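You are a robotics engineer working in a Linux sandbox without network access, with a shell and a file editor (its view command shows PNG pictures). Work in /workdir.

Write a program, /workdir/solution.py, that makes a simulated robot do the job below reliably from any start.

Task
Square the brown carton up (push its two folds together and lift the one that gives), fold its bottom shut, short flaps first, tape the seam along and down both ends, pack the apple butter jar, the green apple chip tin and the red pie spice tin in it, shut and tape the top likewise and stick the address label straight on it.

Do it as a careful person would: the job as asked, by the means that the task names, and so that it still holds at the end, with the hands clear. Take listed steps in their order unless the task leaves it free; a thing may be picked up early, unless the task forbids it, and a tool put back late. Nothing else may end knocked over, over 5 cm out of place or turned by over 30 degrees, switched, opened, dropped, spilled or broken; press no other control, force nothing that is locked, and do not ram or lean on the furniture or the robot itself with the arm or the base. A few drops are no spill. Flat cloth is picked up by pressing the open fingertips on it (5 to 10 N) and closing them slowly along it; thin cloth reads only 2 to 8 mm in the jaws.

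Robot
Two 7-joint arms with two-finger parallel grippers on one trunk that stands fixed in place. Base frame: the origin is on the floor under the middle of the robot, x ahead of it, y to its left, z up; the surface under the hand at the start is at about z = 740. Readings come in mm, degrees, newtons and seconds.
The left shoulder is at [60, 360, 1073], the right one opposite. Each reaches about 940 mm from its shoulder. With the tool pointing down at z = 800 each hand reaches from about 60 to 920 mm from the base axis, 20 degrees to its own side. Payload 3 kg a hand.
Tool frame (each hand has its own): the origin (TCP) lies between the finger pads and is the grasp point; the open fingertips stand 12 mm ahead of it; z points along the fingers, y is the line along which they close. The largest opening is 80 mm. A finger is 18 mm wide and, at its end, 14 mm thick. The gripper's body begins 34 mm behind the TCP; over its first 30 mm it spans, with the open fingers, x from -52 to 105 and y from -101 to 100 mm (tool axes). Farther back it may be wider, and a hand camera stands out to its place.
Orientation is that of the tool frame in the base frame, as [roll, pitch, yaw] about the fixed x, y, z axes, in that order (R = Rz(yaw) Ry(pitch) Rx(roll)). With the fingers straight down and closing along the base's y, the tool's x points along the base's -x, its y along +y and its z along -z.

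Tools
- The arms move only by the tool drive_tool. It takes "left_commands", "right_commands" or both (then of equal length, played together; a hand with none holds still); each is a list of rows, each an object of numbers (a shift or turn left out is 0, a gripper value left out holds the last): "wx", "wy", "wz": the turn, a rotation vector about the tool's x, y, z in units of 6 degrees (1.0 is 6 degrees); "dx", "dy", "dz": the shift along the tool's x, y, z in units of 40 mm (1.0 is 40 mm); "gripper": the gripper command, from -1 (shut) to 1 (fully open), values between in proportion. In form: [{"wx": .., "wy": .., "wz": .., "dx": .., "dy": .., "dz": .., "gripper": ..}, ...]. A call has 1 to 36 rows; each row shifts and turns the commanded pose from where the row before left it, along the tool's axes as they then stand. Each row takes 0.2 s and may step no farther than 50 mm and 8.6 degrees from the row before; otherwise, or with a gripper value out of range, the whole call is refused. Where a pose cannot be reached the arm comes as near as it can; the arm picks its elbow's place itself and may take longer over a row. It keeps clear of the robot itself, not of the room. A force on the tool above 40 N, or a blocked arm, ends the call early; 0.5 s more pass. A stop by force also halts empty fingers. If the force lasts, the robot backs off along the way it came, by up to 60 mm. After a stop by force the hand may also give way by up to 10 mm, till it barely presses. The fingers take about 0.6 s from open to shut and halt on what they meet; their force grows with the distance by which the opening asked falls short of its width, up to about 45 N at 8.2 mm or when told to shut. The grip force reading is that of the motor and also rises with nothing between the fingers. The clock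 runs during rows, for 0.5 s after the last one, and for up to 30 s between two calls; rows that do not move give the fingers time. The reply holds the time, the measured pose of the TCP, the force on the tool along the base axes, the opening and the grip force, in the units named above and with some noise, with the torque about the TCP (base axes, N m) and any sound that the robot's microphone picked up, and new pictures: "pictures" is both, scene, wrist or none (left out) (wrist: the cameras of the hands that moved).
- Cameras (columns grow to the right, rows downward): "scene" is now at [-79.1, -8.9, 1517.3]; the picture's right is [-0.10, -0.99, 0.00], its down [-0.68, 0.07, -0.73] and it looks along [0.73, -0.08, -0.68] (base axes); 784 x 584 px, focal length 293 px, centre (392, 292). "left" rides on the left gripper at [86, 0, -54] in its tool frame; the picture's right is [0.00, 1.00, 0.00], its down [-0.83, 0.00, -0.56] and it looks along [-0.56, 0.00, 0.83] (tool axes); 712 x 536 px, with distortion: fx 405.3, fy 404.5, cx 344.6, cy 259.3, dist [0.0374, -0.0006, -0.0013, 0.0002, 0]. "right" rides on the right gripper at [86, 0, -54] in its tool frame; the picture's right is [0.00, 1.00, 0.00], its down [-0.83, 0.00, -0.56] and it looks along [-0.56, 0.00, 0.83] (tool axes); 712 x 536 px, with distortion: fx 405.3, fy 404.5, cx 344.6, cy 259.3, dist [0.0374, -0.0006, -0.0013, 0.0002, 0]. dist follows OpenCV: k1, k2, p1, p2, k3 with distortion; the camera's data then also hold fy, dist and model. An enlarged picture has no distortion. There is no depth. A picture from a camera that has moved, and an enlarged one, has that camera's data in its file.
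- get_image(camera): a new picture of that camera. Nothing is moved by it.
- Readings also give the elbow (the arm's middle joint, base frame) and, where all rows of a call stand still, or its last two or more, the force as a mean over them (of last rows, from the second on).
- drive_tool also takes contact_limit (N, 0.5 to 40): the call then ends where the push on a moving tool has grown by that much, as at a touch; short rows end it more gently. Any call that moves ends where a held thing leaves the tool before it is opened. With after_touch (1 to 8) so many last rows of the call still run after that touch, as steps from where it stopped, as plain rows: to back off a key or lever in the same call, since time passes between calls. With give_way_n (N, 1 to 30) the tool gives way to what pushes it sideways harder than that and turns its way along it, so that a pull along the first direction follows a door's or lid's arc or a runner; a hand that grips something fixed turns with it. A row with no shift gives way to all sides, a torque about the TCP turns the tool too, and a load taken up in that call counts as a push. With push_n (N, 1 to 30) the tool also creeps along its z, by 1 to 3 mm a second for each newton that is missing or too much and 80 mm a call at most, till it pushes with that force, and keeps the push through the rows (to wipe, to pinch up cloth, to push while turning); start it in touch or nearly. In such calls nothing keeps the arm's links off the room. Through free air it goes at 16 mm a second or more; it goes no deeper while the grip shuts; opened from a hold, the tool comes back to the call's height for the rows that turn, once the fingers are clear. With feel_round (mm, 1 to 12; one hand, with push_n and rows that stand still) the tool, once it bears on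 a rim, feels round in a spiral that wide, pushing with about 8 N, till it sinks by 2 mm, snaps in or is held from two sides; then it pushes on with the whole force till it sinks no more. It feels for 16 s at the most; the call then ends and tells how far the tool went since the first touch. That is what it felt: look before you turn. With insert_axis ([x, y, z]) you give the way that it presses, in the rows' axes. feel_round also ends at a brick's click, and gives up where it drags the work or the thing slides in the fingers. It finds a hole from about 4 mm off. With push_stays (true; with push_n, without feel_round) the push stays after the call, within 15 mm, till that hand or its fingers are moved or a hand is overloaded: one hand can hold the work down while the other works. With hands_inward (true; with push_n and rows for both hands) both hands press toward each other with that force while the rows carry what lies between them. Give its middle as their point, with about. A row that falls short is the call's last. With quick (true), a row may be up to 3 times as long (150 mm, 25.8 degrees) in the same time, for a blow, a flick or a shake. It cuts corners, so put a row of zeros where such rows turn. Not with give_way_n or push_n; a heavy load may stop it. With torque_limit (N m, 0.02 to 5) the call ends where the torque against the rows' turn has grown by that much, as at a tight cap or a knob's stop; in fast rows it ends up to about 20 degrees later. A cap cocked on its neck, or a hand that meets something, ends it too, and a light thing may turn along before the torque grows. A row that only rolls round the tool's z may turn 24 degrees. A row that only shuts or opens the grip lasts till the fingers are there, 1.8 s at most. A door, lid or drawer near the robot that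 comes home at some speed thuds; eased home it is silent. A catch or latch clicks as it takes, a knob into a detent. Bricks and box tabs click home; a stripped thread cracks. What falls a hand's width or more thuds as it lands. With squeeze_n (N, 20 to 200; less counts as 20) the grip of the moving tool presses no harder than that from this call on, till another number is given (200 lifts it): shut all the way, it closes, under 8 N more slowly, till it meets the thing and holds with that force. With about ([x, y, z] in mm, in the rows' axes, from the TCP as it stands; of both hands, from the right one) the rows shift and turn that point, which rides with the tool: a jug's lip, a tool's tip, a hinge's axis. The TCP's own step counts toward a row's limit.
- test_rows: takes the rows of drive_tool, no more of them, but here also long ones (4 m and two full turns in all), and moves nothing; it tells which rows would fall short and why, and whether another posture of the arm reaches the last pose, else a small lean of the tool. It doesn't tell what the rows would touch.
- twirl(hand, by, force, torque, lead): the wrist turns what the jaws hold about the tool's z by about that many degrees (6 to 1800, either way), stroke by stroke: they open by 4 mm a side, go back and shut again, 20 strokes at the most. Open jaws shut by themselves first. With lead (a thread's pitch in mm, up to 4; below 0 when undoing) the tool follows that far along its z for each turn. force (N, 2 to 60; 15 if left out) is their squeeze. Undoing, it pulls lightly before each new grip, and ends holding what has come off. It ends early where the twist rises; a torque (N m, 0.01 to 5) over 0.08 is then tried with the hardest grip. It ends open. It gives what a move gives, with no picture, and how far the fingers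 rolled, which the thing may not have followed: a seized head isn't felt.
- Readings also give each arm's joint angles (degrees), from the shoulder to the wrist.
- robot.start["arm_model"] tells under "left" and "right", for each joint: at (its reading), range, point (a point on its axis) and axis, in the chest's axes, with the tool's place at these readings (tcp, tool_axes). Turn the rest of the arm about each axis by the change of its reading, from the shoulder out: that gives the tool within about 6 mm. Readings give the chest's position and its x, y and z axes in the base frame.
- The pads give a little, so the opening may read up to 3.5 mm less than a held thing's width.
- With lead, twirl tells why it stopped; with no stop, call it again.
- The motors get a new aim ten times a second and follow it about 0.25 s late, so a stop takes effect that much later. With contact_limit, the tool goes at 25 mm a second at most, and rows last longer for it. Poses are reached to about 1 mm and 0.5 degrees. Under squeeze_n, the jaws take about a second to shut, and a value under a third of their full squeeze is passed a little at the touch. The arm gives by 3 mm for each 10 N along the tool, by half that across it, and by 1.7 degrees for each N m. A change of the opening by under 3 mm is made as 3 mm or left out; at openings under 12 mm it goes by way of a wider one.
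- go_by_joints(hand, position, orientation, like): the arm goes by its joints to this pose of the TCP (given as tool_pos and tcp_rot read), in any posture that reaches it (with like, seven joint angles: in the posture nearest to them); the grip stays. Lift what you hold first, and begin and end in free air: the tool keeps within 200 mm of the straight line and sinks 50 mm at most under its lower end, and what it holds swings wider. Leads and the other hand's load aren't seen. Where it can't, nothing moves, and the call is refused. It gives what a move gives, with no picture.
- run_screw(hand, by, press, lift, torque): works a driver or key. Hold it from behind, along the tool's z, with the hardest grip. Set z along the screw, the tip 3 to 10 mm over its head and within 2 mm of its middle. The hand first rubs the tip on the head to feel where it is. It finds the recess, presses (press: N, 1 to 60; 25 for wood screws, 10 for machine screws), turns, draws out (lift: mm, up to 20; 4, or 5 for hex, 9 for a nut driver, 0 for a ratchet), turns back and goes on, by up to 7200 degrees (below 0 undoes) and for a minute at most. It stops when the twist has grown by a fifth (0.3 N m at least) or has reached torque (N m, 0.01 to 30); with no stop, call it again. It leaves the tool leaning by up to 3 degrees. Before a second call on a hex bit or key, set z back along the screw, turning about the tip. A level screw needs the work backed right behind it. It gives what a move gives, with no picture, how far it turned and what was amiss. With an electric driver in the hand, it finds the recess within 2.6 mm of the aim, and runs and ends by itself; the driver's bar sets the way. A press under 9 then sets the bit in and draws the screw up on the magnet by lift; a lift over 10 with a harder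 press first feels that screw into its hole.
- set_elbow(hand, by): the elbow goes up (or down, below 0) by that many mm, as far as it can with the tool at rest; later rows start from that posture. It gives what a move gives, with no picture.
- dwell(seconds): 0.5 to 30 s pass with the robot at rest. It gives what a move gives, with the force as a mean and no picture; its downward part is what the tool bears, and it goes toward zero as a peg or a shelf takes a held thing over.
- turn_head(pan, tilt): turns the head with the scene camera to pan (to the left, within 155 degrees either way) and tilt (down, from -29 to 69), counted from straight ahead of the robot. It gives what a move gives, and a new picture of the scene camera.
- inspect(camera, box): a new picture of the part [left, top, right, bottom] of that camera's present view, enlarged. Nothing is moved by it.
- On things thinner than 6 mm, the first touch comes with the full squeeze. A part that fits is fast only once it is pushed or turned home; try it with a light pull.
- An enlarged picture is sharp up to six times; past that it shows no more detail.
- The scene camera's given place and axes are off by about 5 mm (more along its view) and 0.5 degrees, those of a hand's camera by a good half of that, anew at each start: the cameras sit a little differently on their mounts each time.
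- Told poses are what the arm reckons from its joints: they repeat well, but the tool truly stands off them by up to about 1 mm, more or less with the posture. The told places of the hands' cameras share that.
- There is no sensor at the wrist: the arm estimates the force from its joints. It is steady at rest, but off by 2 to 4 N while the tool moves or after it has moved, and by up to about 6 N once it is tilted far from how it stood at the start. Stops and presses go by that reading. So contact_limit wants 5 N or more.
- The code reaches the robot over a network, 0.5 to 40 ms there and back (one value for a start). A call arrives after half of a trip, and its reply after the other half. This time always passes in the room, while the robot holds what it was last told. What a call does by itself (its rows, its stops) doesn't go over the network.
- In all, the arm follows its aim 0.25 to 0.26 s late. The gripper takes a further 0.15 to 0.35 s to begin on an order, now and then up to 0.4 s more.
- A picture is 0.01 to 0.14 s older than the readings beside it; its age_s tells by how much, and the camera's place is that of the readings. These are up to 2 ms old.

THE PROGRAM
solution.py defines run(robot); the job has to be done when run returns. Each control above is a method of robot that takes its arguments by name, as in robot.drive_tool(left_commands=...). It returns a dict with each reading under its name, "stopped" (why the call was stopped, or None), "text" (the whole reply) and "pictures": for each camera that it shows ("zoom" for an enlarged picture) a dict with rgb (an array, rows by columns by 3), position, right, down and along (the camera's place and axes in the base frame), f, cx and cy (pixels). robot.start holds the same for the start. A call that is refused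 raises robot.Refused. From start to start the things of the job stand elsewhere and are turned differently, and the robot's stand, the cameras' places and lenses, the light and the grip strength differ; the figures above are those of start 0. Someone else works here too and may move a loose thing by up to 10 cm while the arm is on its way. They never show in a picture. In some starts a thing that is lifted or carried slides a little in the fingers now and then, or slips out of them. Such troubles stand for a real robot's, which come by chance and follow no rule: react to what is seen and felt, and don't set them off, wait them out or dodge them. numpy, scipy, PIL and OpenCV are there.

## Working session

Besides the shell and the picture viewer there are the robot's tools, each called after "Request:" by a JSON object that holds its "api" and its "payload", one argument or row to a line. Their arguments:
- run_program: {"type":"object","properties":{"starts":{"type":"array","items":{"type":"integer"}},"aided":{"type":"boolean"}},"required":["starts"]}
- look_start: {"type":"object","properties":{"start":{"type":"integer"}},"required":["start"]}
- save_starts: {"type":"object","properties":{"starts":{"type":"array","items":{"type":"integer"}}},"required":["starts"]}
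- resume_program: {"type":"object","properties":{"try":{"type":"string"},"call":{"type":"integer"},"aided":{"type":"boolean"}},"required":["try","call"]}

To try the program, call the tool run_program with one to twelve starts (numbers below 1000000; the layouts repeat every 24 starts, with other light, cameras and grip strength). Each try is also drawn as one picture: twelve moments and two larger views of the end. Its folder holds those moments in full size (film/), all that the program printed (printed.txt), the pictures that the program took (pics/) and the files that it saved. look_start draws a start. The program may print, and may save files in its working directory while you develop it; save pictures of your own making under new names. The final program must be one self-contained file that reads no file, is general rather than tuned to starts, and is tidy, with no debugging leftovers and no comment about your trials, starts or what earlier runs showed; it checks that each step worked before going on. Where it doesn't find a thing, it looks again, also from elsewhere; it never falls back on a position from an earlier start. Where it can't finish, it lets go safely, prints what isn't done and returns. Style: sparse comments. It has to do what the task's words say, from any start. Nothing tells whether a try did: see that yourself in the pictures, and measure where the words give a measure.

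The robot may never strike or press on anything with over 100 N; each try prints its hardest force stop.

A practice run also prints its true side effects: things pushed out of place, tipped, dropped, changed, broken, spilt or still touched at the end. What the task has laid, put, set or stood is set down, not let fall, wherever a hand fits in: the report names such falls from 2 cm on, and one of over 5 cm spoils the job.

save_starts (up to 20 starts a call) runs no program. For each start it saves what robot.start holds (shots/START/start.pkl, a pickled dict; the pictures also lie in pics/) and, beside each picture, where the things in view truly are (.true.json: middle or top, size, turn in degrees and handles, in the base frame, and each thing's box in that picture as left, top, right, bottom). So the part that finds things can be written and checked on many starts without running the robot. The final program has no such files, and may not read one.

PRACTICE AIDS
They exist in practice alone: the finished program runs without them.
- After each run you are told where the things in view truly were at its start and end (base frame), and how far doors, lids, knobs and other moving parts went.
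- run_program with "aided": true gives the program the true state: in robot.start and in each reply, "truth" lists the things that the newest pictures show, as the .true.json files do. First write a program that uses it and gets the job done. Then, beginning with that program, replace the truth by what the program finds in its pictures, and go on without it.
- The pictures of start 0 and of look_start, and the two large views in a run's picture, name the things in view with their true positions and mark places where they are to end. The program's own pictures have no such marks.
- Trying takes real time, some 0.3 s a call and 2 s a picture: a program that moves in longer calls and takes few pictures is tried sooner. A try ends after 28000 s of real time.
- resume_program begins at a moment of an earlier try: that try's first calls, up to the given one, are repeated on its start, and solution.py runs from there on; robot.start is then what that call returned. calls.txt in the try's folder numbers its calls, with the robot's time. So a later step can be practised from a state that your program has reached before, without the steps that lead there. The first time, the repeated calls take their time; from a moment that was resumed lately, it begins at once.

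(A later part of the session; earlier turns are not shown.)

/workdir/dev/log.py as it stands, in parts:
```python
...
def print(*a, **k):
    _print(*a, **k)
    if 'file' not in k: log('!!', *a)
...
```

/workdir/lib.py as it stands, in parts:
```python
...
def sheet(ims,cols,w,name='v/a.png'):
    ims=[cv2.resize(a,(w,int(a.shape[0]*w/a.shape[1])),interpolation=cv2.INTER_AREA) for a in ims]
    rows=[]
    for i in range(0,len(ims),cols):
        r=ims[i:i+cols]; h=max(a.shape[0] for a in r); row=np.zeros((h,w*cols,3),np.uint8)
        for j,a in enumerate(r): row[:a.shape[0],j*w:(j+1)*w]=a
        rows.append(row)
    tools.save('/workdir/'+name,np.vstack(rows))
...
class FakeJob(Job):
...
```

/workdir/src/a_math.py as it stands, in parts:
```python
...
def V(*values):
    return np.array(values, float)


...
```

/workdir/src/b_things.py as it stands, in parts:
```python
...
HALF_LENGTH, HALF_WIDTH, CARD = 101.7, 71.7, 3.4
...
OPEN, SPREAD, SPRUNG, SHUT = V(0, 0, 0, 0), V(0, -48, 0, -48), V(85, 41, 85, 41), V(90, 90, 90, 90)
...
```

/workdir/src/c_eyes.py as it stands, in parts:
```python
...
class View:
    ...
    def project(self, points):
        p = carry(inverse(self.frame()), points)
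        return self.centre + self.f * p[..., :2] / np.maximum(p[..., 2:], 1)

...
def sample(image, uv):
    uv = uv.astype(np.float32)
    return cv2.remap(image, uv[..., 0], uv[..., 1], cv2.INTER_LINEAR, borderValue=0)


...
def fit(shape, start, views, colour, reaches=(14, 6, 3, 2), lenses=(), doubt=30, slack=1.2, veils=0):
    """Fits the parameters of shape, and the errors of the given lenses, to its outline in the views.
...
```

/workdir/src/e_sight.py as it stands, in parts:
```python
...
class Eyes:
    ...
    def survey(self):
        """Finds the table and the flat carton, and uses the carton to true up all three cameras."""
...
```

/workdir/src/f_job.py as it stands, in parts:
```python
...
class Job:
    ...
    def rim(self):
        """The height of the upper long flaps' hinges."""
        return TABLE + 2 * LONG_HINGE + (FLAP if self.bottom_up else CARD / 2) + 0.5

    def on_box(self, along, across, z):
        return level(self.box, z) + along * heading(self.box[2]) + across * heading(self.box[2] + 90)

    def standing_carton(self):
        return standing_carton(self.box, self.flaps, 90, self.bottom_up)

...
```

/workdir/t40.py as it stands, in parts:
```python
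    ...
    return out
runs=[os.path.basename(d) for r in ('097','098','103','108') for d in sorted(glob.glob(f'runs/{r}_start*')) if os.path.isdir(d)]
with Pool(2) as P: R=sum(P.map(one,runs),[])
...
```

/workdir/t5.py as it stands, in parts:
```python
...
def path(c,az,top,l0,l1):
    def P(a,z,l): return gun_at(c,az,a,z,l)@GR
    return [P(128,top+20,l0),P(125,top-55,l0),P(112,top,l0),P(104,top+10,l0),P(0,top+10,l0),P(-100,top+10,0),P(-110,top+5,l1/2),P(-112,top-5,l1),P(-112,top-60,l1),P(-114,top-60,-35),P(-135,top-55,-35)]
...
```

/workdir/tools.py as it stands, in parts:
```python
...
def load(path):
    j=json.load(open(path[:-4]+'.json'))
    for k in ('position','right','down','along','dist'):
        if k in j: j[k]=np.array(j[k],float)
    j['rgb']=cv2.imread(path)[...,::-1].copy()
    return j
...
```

View /workdir/v/a1.png

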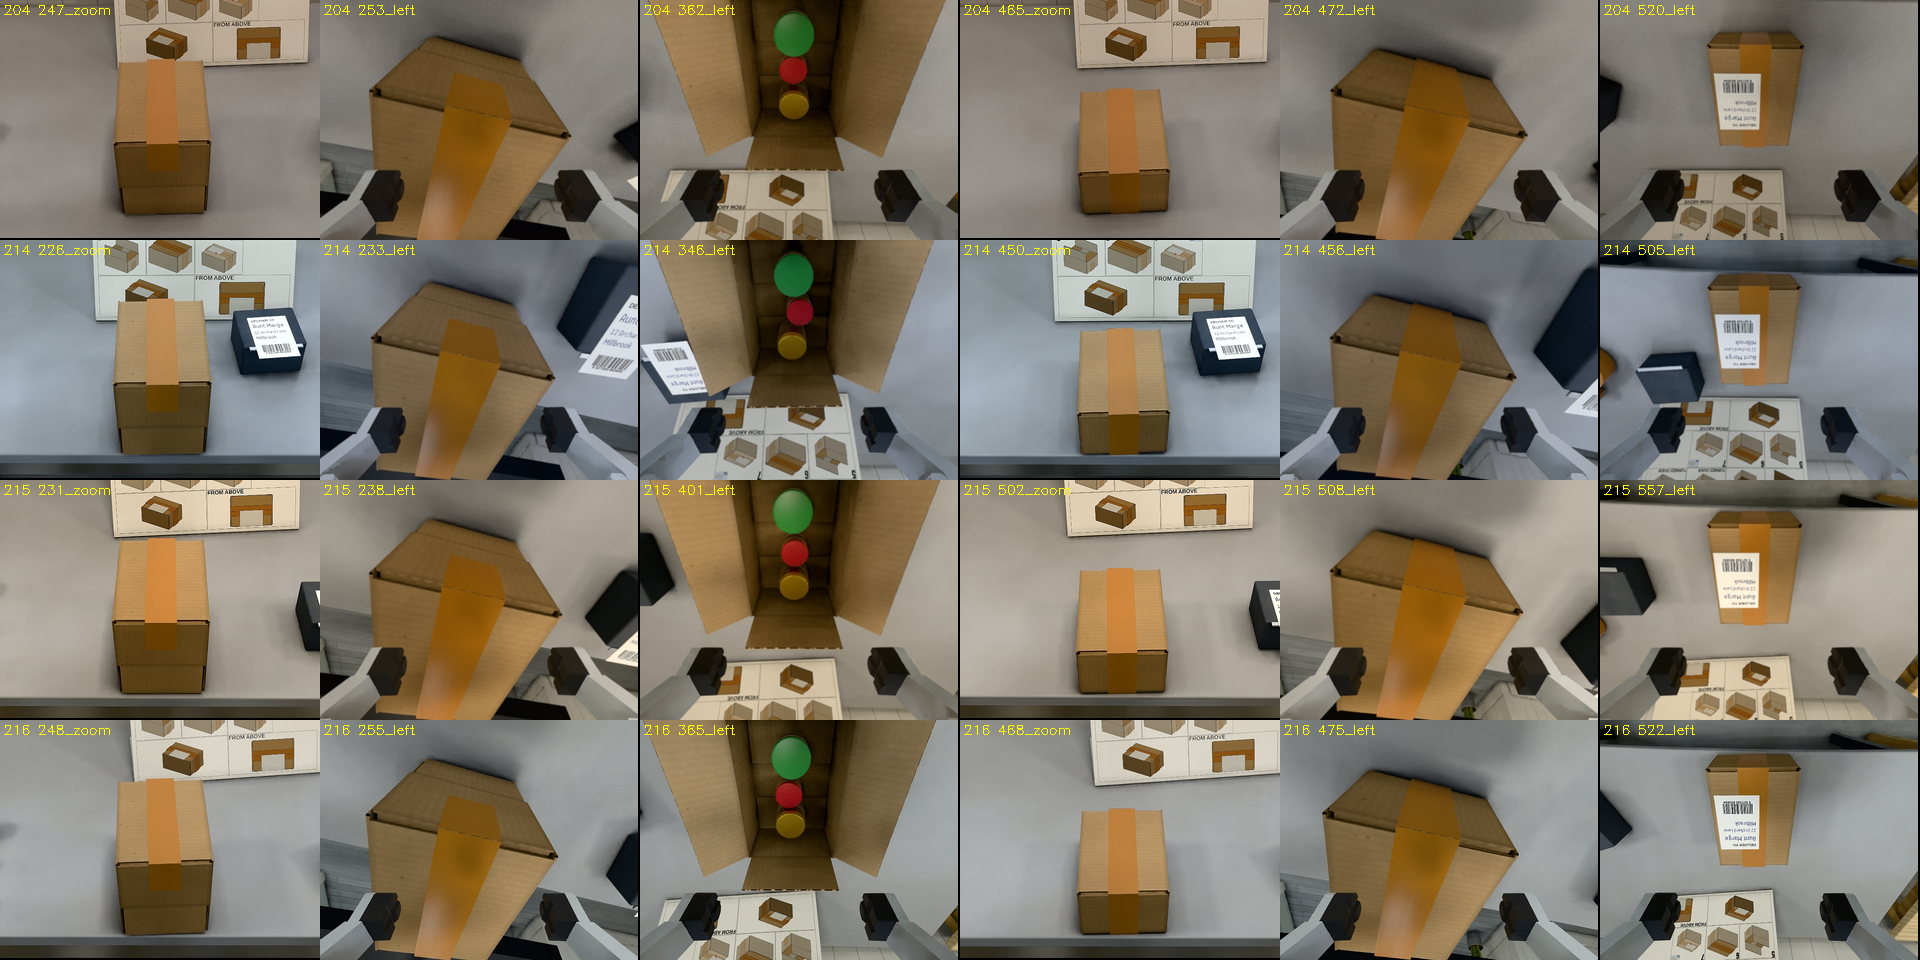

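View /workdir/v/a2.png

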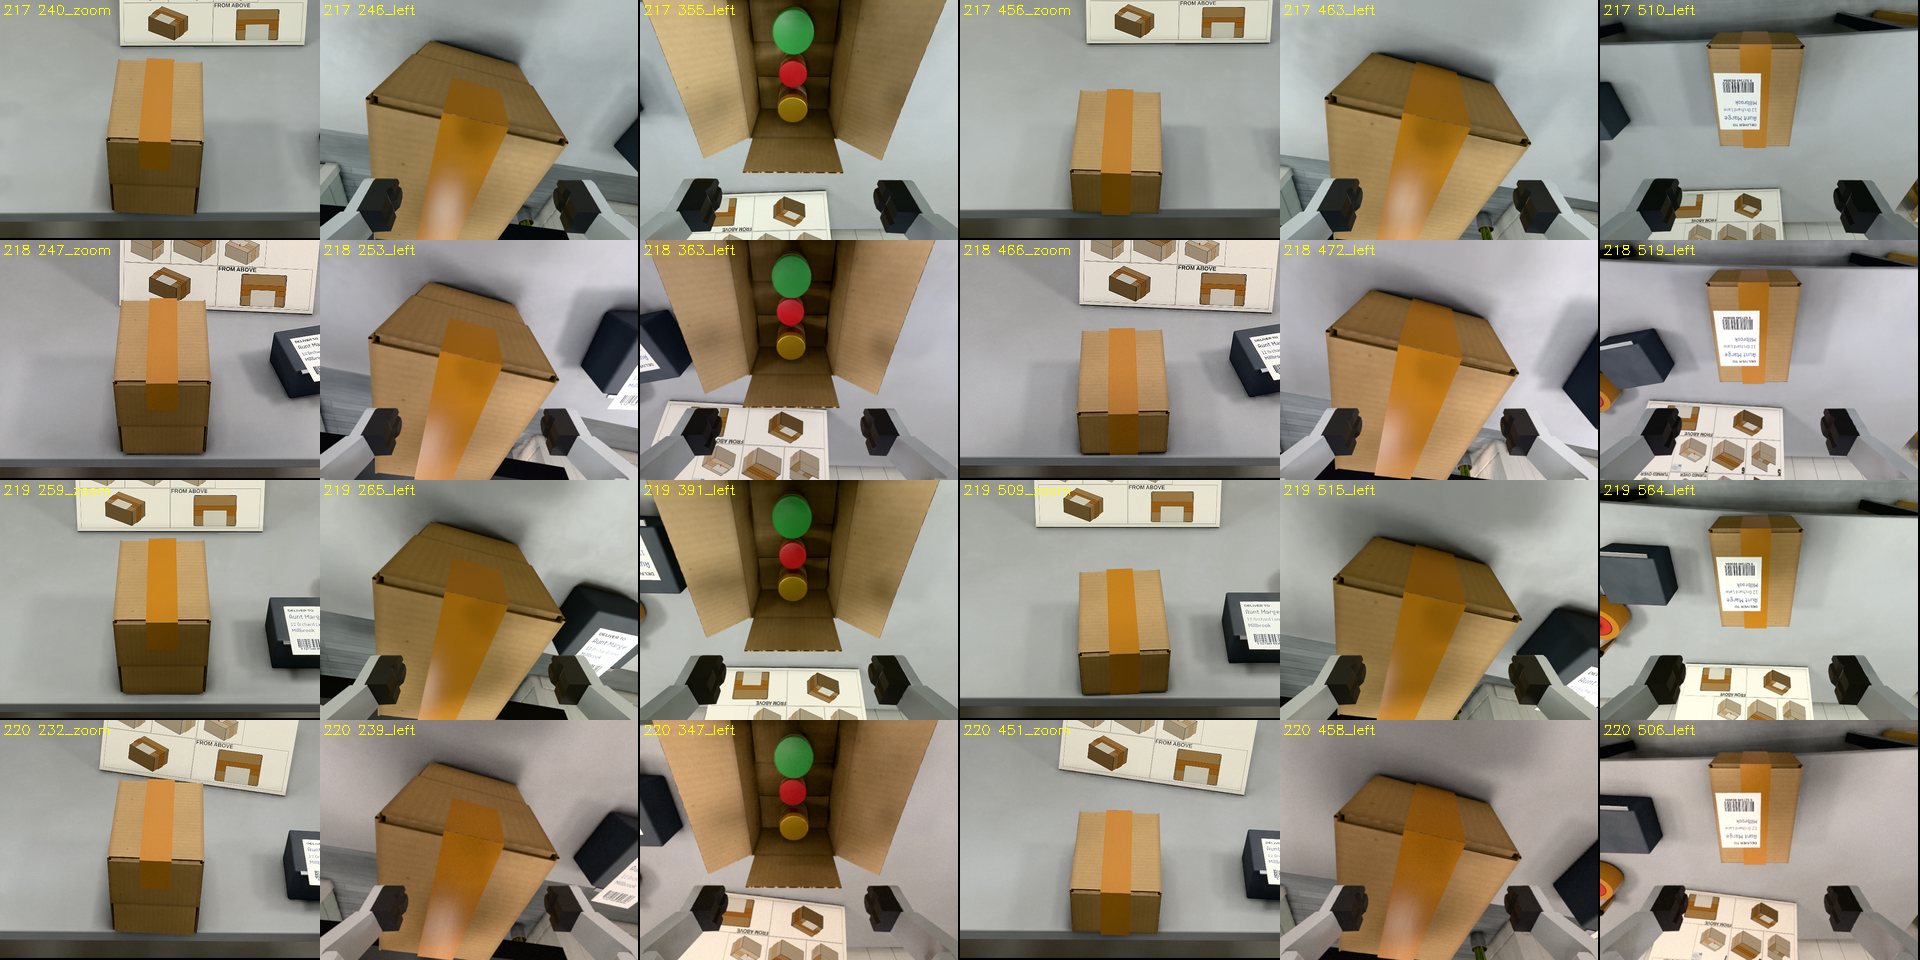

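View /workdir/v/a3.png

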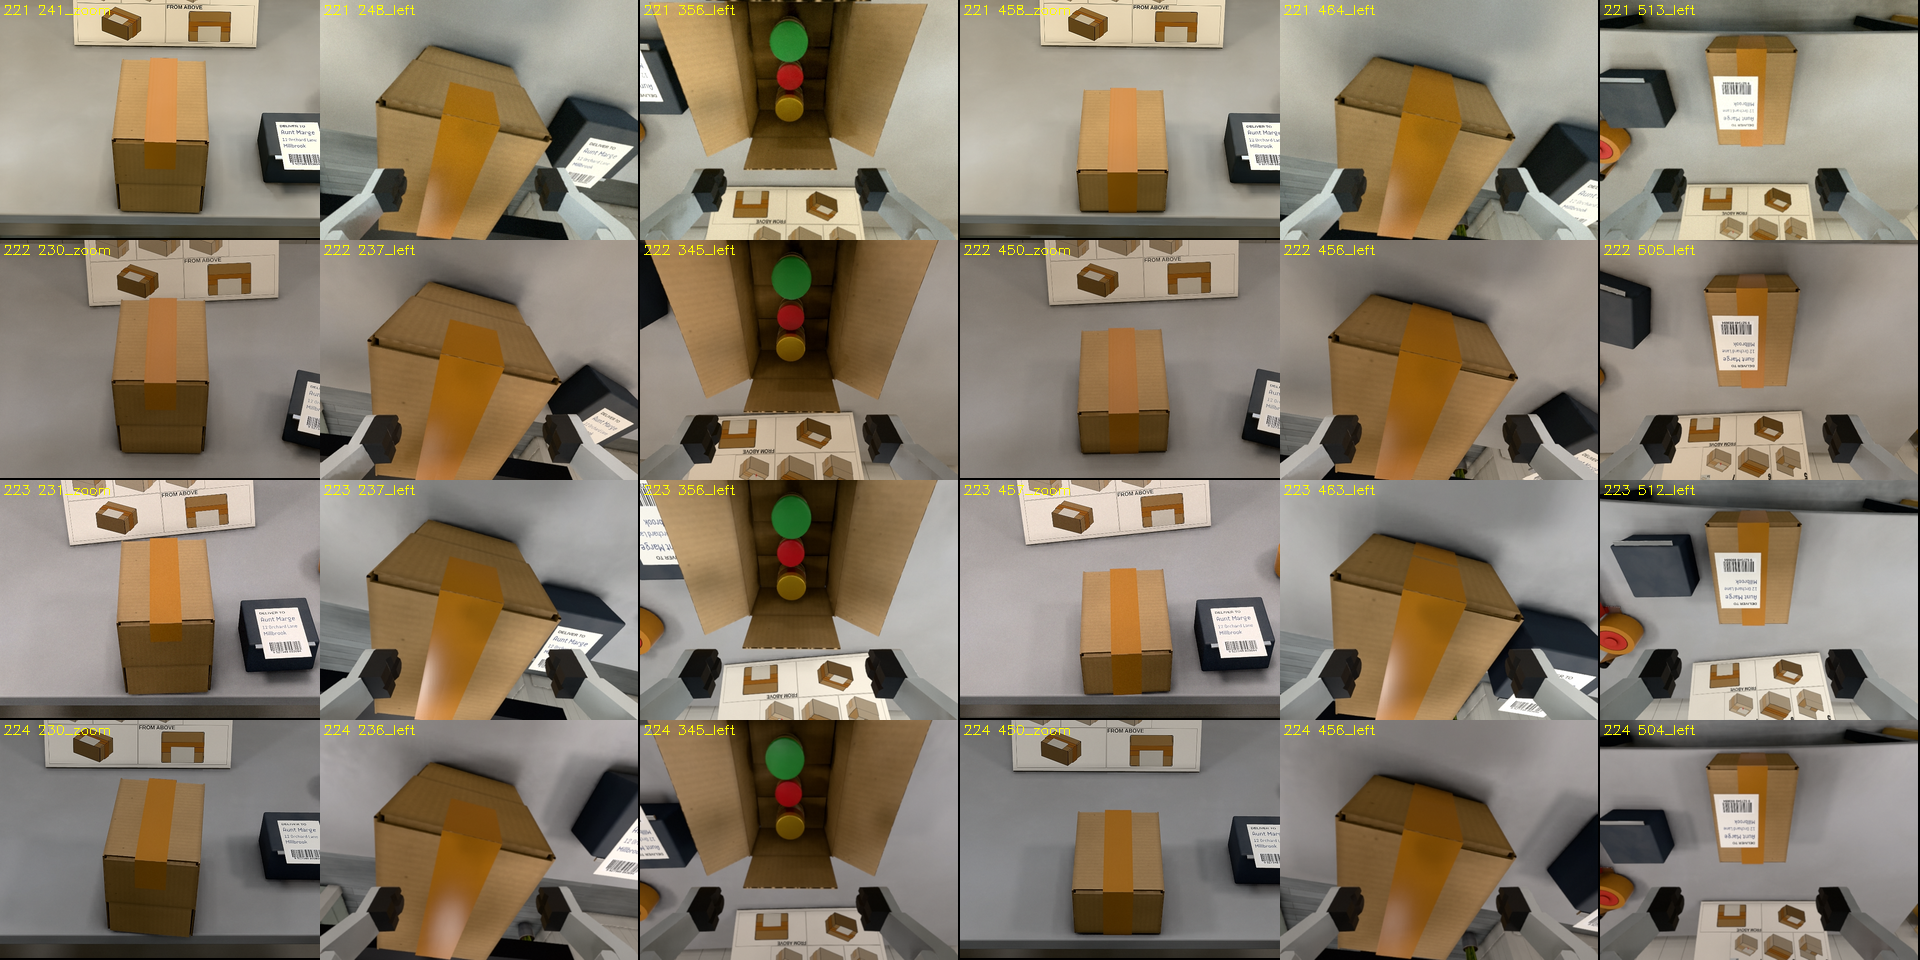

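```bash
cd /workdir; cat t32.py; for s in 215 219; do echo == $s; grep -n -i "left the tool" runs/109_start$s/calls.txt | cut -c1-220; done; head -5 runs/109_start215/calls.txt | cut -c1-200
cat > t41.py <<'E'
from t28 import *
run='109_start223'
L,vs,table,place=survey(run)
fit(flat_carton, place, vs[1:], 'card', (28, 14, 6, 3, 3, 3), list(L.values()), slack=3)
v=View(tools.load(f'runs/{run}/pics/231_zoom.png'),L['scene'])
p,sh=fit(lambda p: standing_carton(p,SHUT,90,True),V(610,20,1),[v],'card',(30,20,10,5,3,2)); print(p,sh)
j=FakeJob(p,True); top=j.rim()+1.75; wall=HALF_LENGTH+CARD/2
for d in range(4,70,4):
    c=lambda bs: np.log(np.median(sample(v.rgb,v.project(np.array([[j.on_box(-wall,b,top-d) for b in bs]]))),axis=1)+10)
    print(d,round(float(np.linalg.norm(c(range(-12,13,2))-(c(range(-55,-36,2))+c(range(37,56,2)))/2)),2),end=' | ')
w=View(tools.load(f'runs/{run}/pics/019_zoom.png'),L['scene'])
sheet([np.clip(v.rgb,0,255).astype(np.uint8),np.clip(View(tools.load(f'runs/109_start222/pics/230_zoom.png'),L['scene']).rgb,0,255).astype(np.uint8)],2,700)
E
python3 t41.py
```

```text
import sys
from lib import *
run=sys.argv[1]; pat=sys.argv[2] if len(sys.argv)>2 else 'zoom'; lo=int(sys.argv[3]) if len(sys.argv)>3 else 0; n=int(sys.argv[4]) if len(sys.argv)>4 else 12
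fs=sorted([f for f in glob.glob(f'runs/{run}/pics/*.png') if re.search(pat,os.path.basename(f))],key=lambda f:int(os.path.basename(f).split('_')[0]))[lo:][:n]
ims=[]
for f in fs:
    im=cv2.imread(f)[...,::-1].copy(); cv2.putText(im,os.path.basename(f)[:-4],(5,30),0,1,(255,255,0),2); ims.append(im)
sheet(ims,4,450)
== 215
== 219
1 4.1 s drive_tool
2 5.1 s turn_head
3 5.5 s inspect
4 9.0 s drive_tool
5 9.0 s get_image
[608.5  30.8   2.2] 0.8631578947368421
4 1.83 | 8 1.19 | 12 1.25 | 16 1.26 | 20 1.12 | 24 1.18 | 28 1.16 | 32 1.19 | 36 1.17 | 40 0.76 | 44 0.11 | 48 0.1 | 52 0.05 | 56 0.09 | 60 0.03 | 64 0.02 | 68 0.02 | 
```

View /workdir/v/a.png

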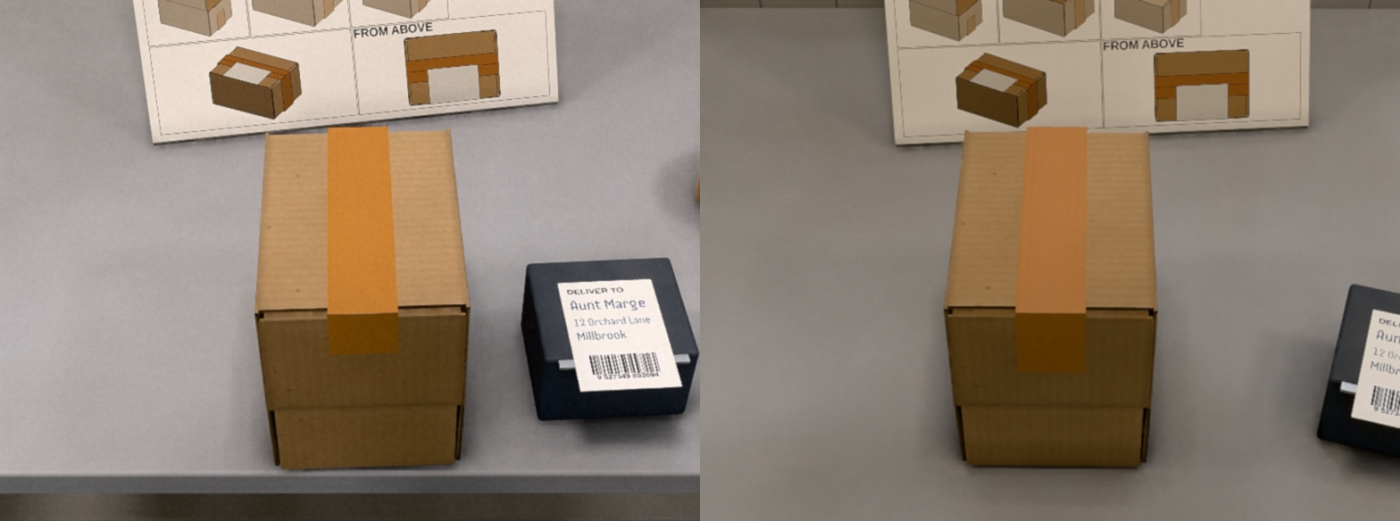

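```bash
cd /workdir; cat > t42.py <<'E'
from t28 import *
from multiprocessing import Pool
def one(run):
  try:
    d=f'runs/{run}'
    L,vs,table,place=survey(run)
    fit(flat_carton, place, vs[1:], 'card', (28, 14, 6, 3, 3, 3), list(L.values()), slack=3)
    names=sorted((f[:-4] for f in os.listdir(d+'/pics') if f.endswith('.png')),key=lambda n:int(n.split('_')[0]))
    kind=[n.split('_')[1] for n in names]; num=[int(n.split('_')[0]) for n in names]
    tri=[i+1 for i in range(len(names)-3) if kind[i]=='right' and kind[i+1:i+4]==['zoom','left','left'] and num[i+1]-num[i]>25]
    out=[]
    for i,up in ((tri[0],True),(tri[-1],False)):
        v=View(tools.load(f'{d}/pics/{names[i]}.png'),L['scene']); w=View(tools.load(f'{d}/pics/{names[i+1]}.png'),L['left']); u=View(tools.load(f'{d}/pics/{names[i+2]}.png'),L['left'])
        shape=lambda p: standing_carton(p,SHUT,90,up)
        p,sh=max((fit(shape,V(x,y,0),[v],'card',(30,20,10,5,3,2)) for x in (560,610,660) for y in (-20,20,60)),key=lambda f:f[1])
        p,_=fit(shape,p,[v,w],'card',(5,3,2))
        j=FakeJob(p,up); top=j.rim()+1.75; wall=HALF_LENGTH+CARD/2
        for view,a in ((v,-wall),(u,wall)):
            def c(bs,dd): return np.log(np.median(sample(view.rgb,view.project(np.array([[j.on_box(a,b,top-dd) for b in bs]]))),axis=1)+10)
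            prof=[(dd,np.linalg.norm(c(range(-12,13,2),dd)-(c(range(-55,-36,2),dd)+c(range(37,56,2),dd))/2)) for dd in range(12,100,2)]
            out.append(next((dd for dd,x in prof if x<0.25),100))
    return run,out
  except Exception as e: return run,repr(e)[:40]
import sys
runs=[os.path.basename(d) for r in sys.argv[1:] for d in sorted(glob.glob(f'runs/{r}_start*')) if os.path.isdir(d)]
with Pool(2) as P:
    for k,(r,o) in enumerate(P.map(one,runs)): print(r[-3:],o,end='\n' if k%4==3 else '   ')
E
python3 t42.py 097 098 103 108 109; for s in 215 219; do ls runs/109_start$s/pics | grep png | sort -n | tr '\n' ' ' | sed 's/.png//g'; echo; done
```

```text
166 [66, 60, 100, 100]   167 [64, 60, 100, 100]   168 [64, 64, 100, 100]   169 [62, 60, 100, 100]
170 [64, 62, 100, 100]   171 [64, 60, 100, 100]   172 [64, 64, 100, 100]   173 [62, 60, 100, 100]
174 [62, 64, 100, 100]   175 [64, 64, 100, 100]   176 [64, 66, 100, 100]   177 [64, 58, 100, 100]
178 [64, 64, 100, 100]   179 [64, 60, 100, 100]   180 [64, 60, 100, 100]   181 [64, 58, 12, 12]
182 [64, 60, 100, 100]   183 [64, 62, 100, 100]   184 [64, 64, 100, 100]   185 [64, 58, 100, 100]
186 [64, 60, 100, 100]   187 [64, 64, 100, 100]   188 [64, 38, 100, 100]   189 [62, 60, 100, 100]
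190 [64, 60, 100, 100]   191 [64, 60, 100, 100]   192 [44, 60, 100, 62]   193 [64, 58, 100, 100]
194 [64, 62, 100, 100]   195 [64, 60, 100, 100]   196 [62, 64, 100, 100]   197 [62, 64, 100, 100]
198 [64, 60, 100, 100]   199 [62, 12, 12, 12]   200 [64, 62, 100, 100]   201 [62, 60, 100, 100]
202 [64, 62, 100, 100]   203 [64, 58, 100, 100]   204 [64, 60, 92, 12]   205 [64, 60, 100, 100]
206 [64, 62, 100, 100]   207 [64, 58, 100, 100]   208 [62, 62, 100, 100]   209 [64, 60, 100, 100]
210 [64, 60, 100, 100]   211 [64, 58, 100, 100]   212 [64, 58, 100, 100]   213 [64, 60, 100, 100]
204 [64, 58, 100, 100]   214 [64, 60, 100, 100]   215 [62, 62, 100, 100]   216 [64, 62, 100, 100]
217 [62, 62, 54, 12]   218 [64, 60, 100, 100]   219 [64, 62, 100, 100]   220 [64, 60, 100, 100]
221 [60, 62, 100, 100]   222 [62, 62, 100, 100]   223 [44, 60, 100, 64]   224 [64, 60, 100, 100]
000_left 000_right 000_scene 002_scene 003_zoom 005_left 008_left 013_right 016_right 018_zoom 019_zoom 020_zoom 021_zoom 022_zoom 023_zoom 024_zoom 025_zoom 029_left 040_zoom 041_zoom 043_zoom 046_left 058_zoom 059_zoom 060_zoom 064_left 075_zoom 076_zoom 077_zoom 078_zoom 087_zoom 114_zoom 115_zoom 127_zoom 128_zoom 131_left 140_zoom 142_left 152_zoom 154_left 166_zoom 168_left 177_zoom 179_left 181_zoom 183_left 185_zoom 187_right 231_zoom 233_left 238_left 241_zoom 243_left 245_zoom 247_left 260_zoom 262_left 274_zoom 276_left 279_zoom 281_left 286_zoom 287_zoom 288_zoom 289_zoom 290_zoom 293_left 306_left 309_zoom 310_zoom 311_zoom 315_left 327_left 331_zoom 332_zoom 335_left 342_zoom 344_left 346_left 348_zoom 351_left 361_zoom 363_left 365_left 368_zoom 371_left 379_zoom 381_left 383_left 385_zoom 388_left 401_left 404_zoom 408_zoom 409_zoom 411_left 420_zoom 422_left 430_zoom 432_left 443_zoom 445_left 453_zoom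 455_left 457_zoom 459_left 461_zoom 463_right 502_zoom 504_left 508_left 511_zoom 513_left 515_zoom 517_right 525_left 529_left 537_zoom 539_left 555_zoom 557_left 559_zoom 561_right 
000_left 000_right 000_scene 002_scene 003_zoom 005_left 008_left 012_right 014_right 017_zoom 018_zoom 019_zoom 020_zoom 021_zoom 022_zoom 023_zoom 024_zoom 028_left 039_zoom 040_zoom 042_zoom 045_left 049_zoom 050_zoom 051_zoom 055_left 068_zoom 069_zoom 070_zoom 074_left 086_zoom 087_zoom 088_zoom 089_zoom 098_zoom 107_zoom 132_zoom 133_zoom 145_zoom 146_zoom 149_left 158_zoom 160_left 170_zoom 172_left 184_zoom 186_left 194_zoom 196_left 198_zoom 200_left 203_zoom 205_right 214_zoom 217_right 259_zoom 261_left 265_left 268_zoom 271_left 273_zoom 275_left 288_zoom 290_left 302_zoom 304_left 306_zoom 308_left 314_zoom 315_zoom 316_zoom 317_zoom 318_zoom 321_left 333_left 337_zoom 338_zoom 339_zoom 342_left 349_zoom 351_left 353_left 355_zoom 356_zoom 359_left 372_left 374_zoom 375_zoom 378_left 391_left 394_zoom 399_zoom 400_zoom 402_left 410_zoom 412_left 421_zoom 423_left 434_zoom 436_left 443_zoom 445_left 447_zoom 449_left 451_zoom 454_right 461_zoom 463_right 509_zoom 511_left 515_left 519_zoom 521_left 523_zoom 525_right 532_left 536_left 544_zoom 547_left 562_zoom 564_left 566_zoom 568_right 576_zoom 
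```

```bash
cd /workdir; cat > t43.py <<'E'
from lib import *
ims=[]
for s,ns in ((215,'335_left 351_left 371_left 388_left'),(219,'342_left 359_left 454_right 461_zoom')):
    for n in ns.split():
        im=cv2.imread(f'runs/109_start{s}/pics/{n}.png')[...,::-1].copy(); cv2.putText(im,f'{s} {n}',(5,30),0,1,(255,255,0),2); ims.append(im)
sheet(ims,4,380)
E
python3 t43.py; cmp solution.py bak/solution_109.py && echo same
```

```text
same
```

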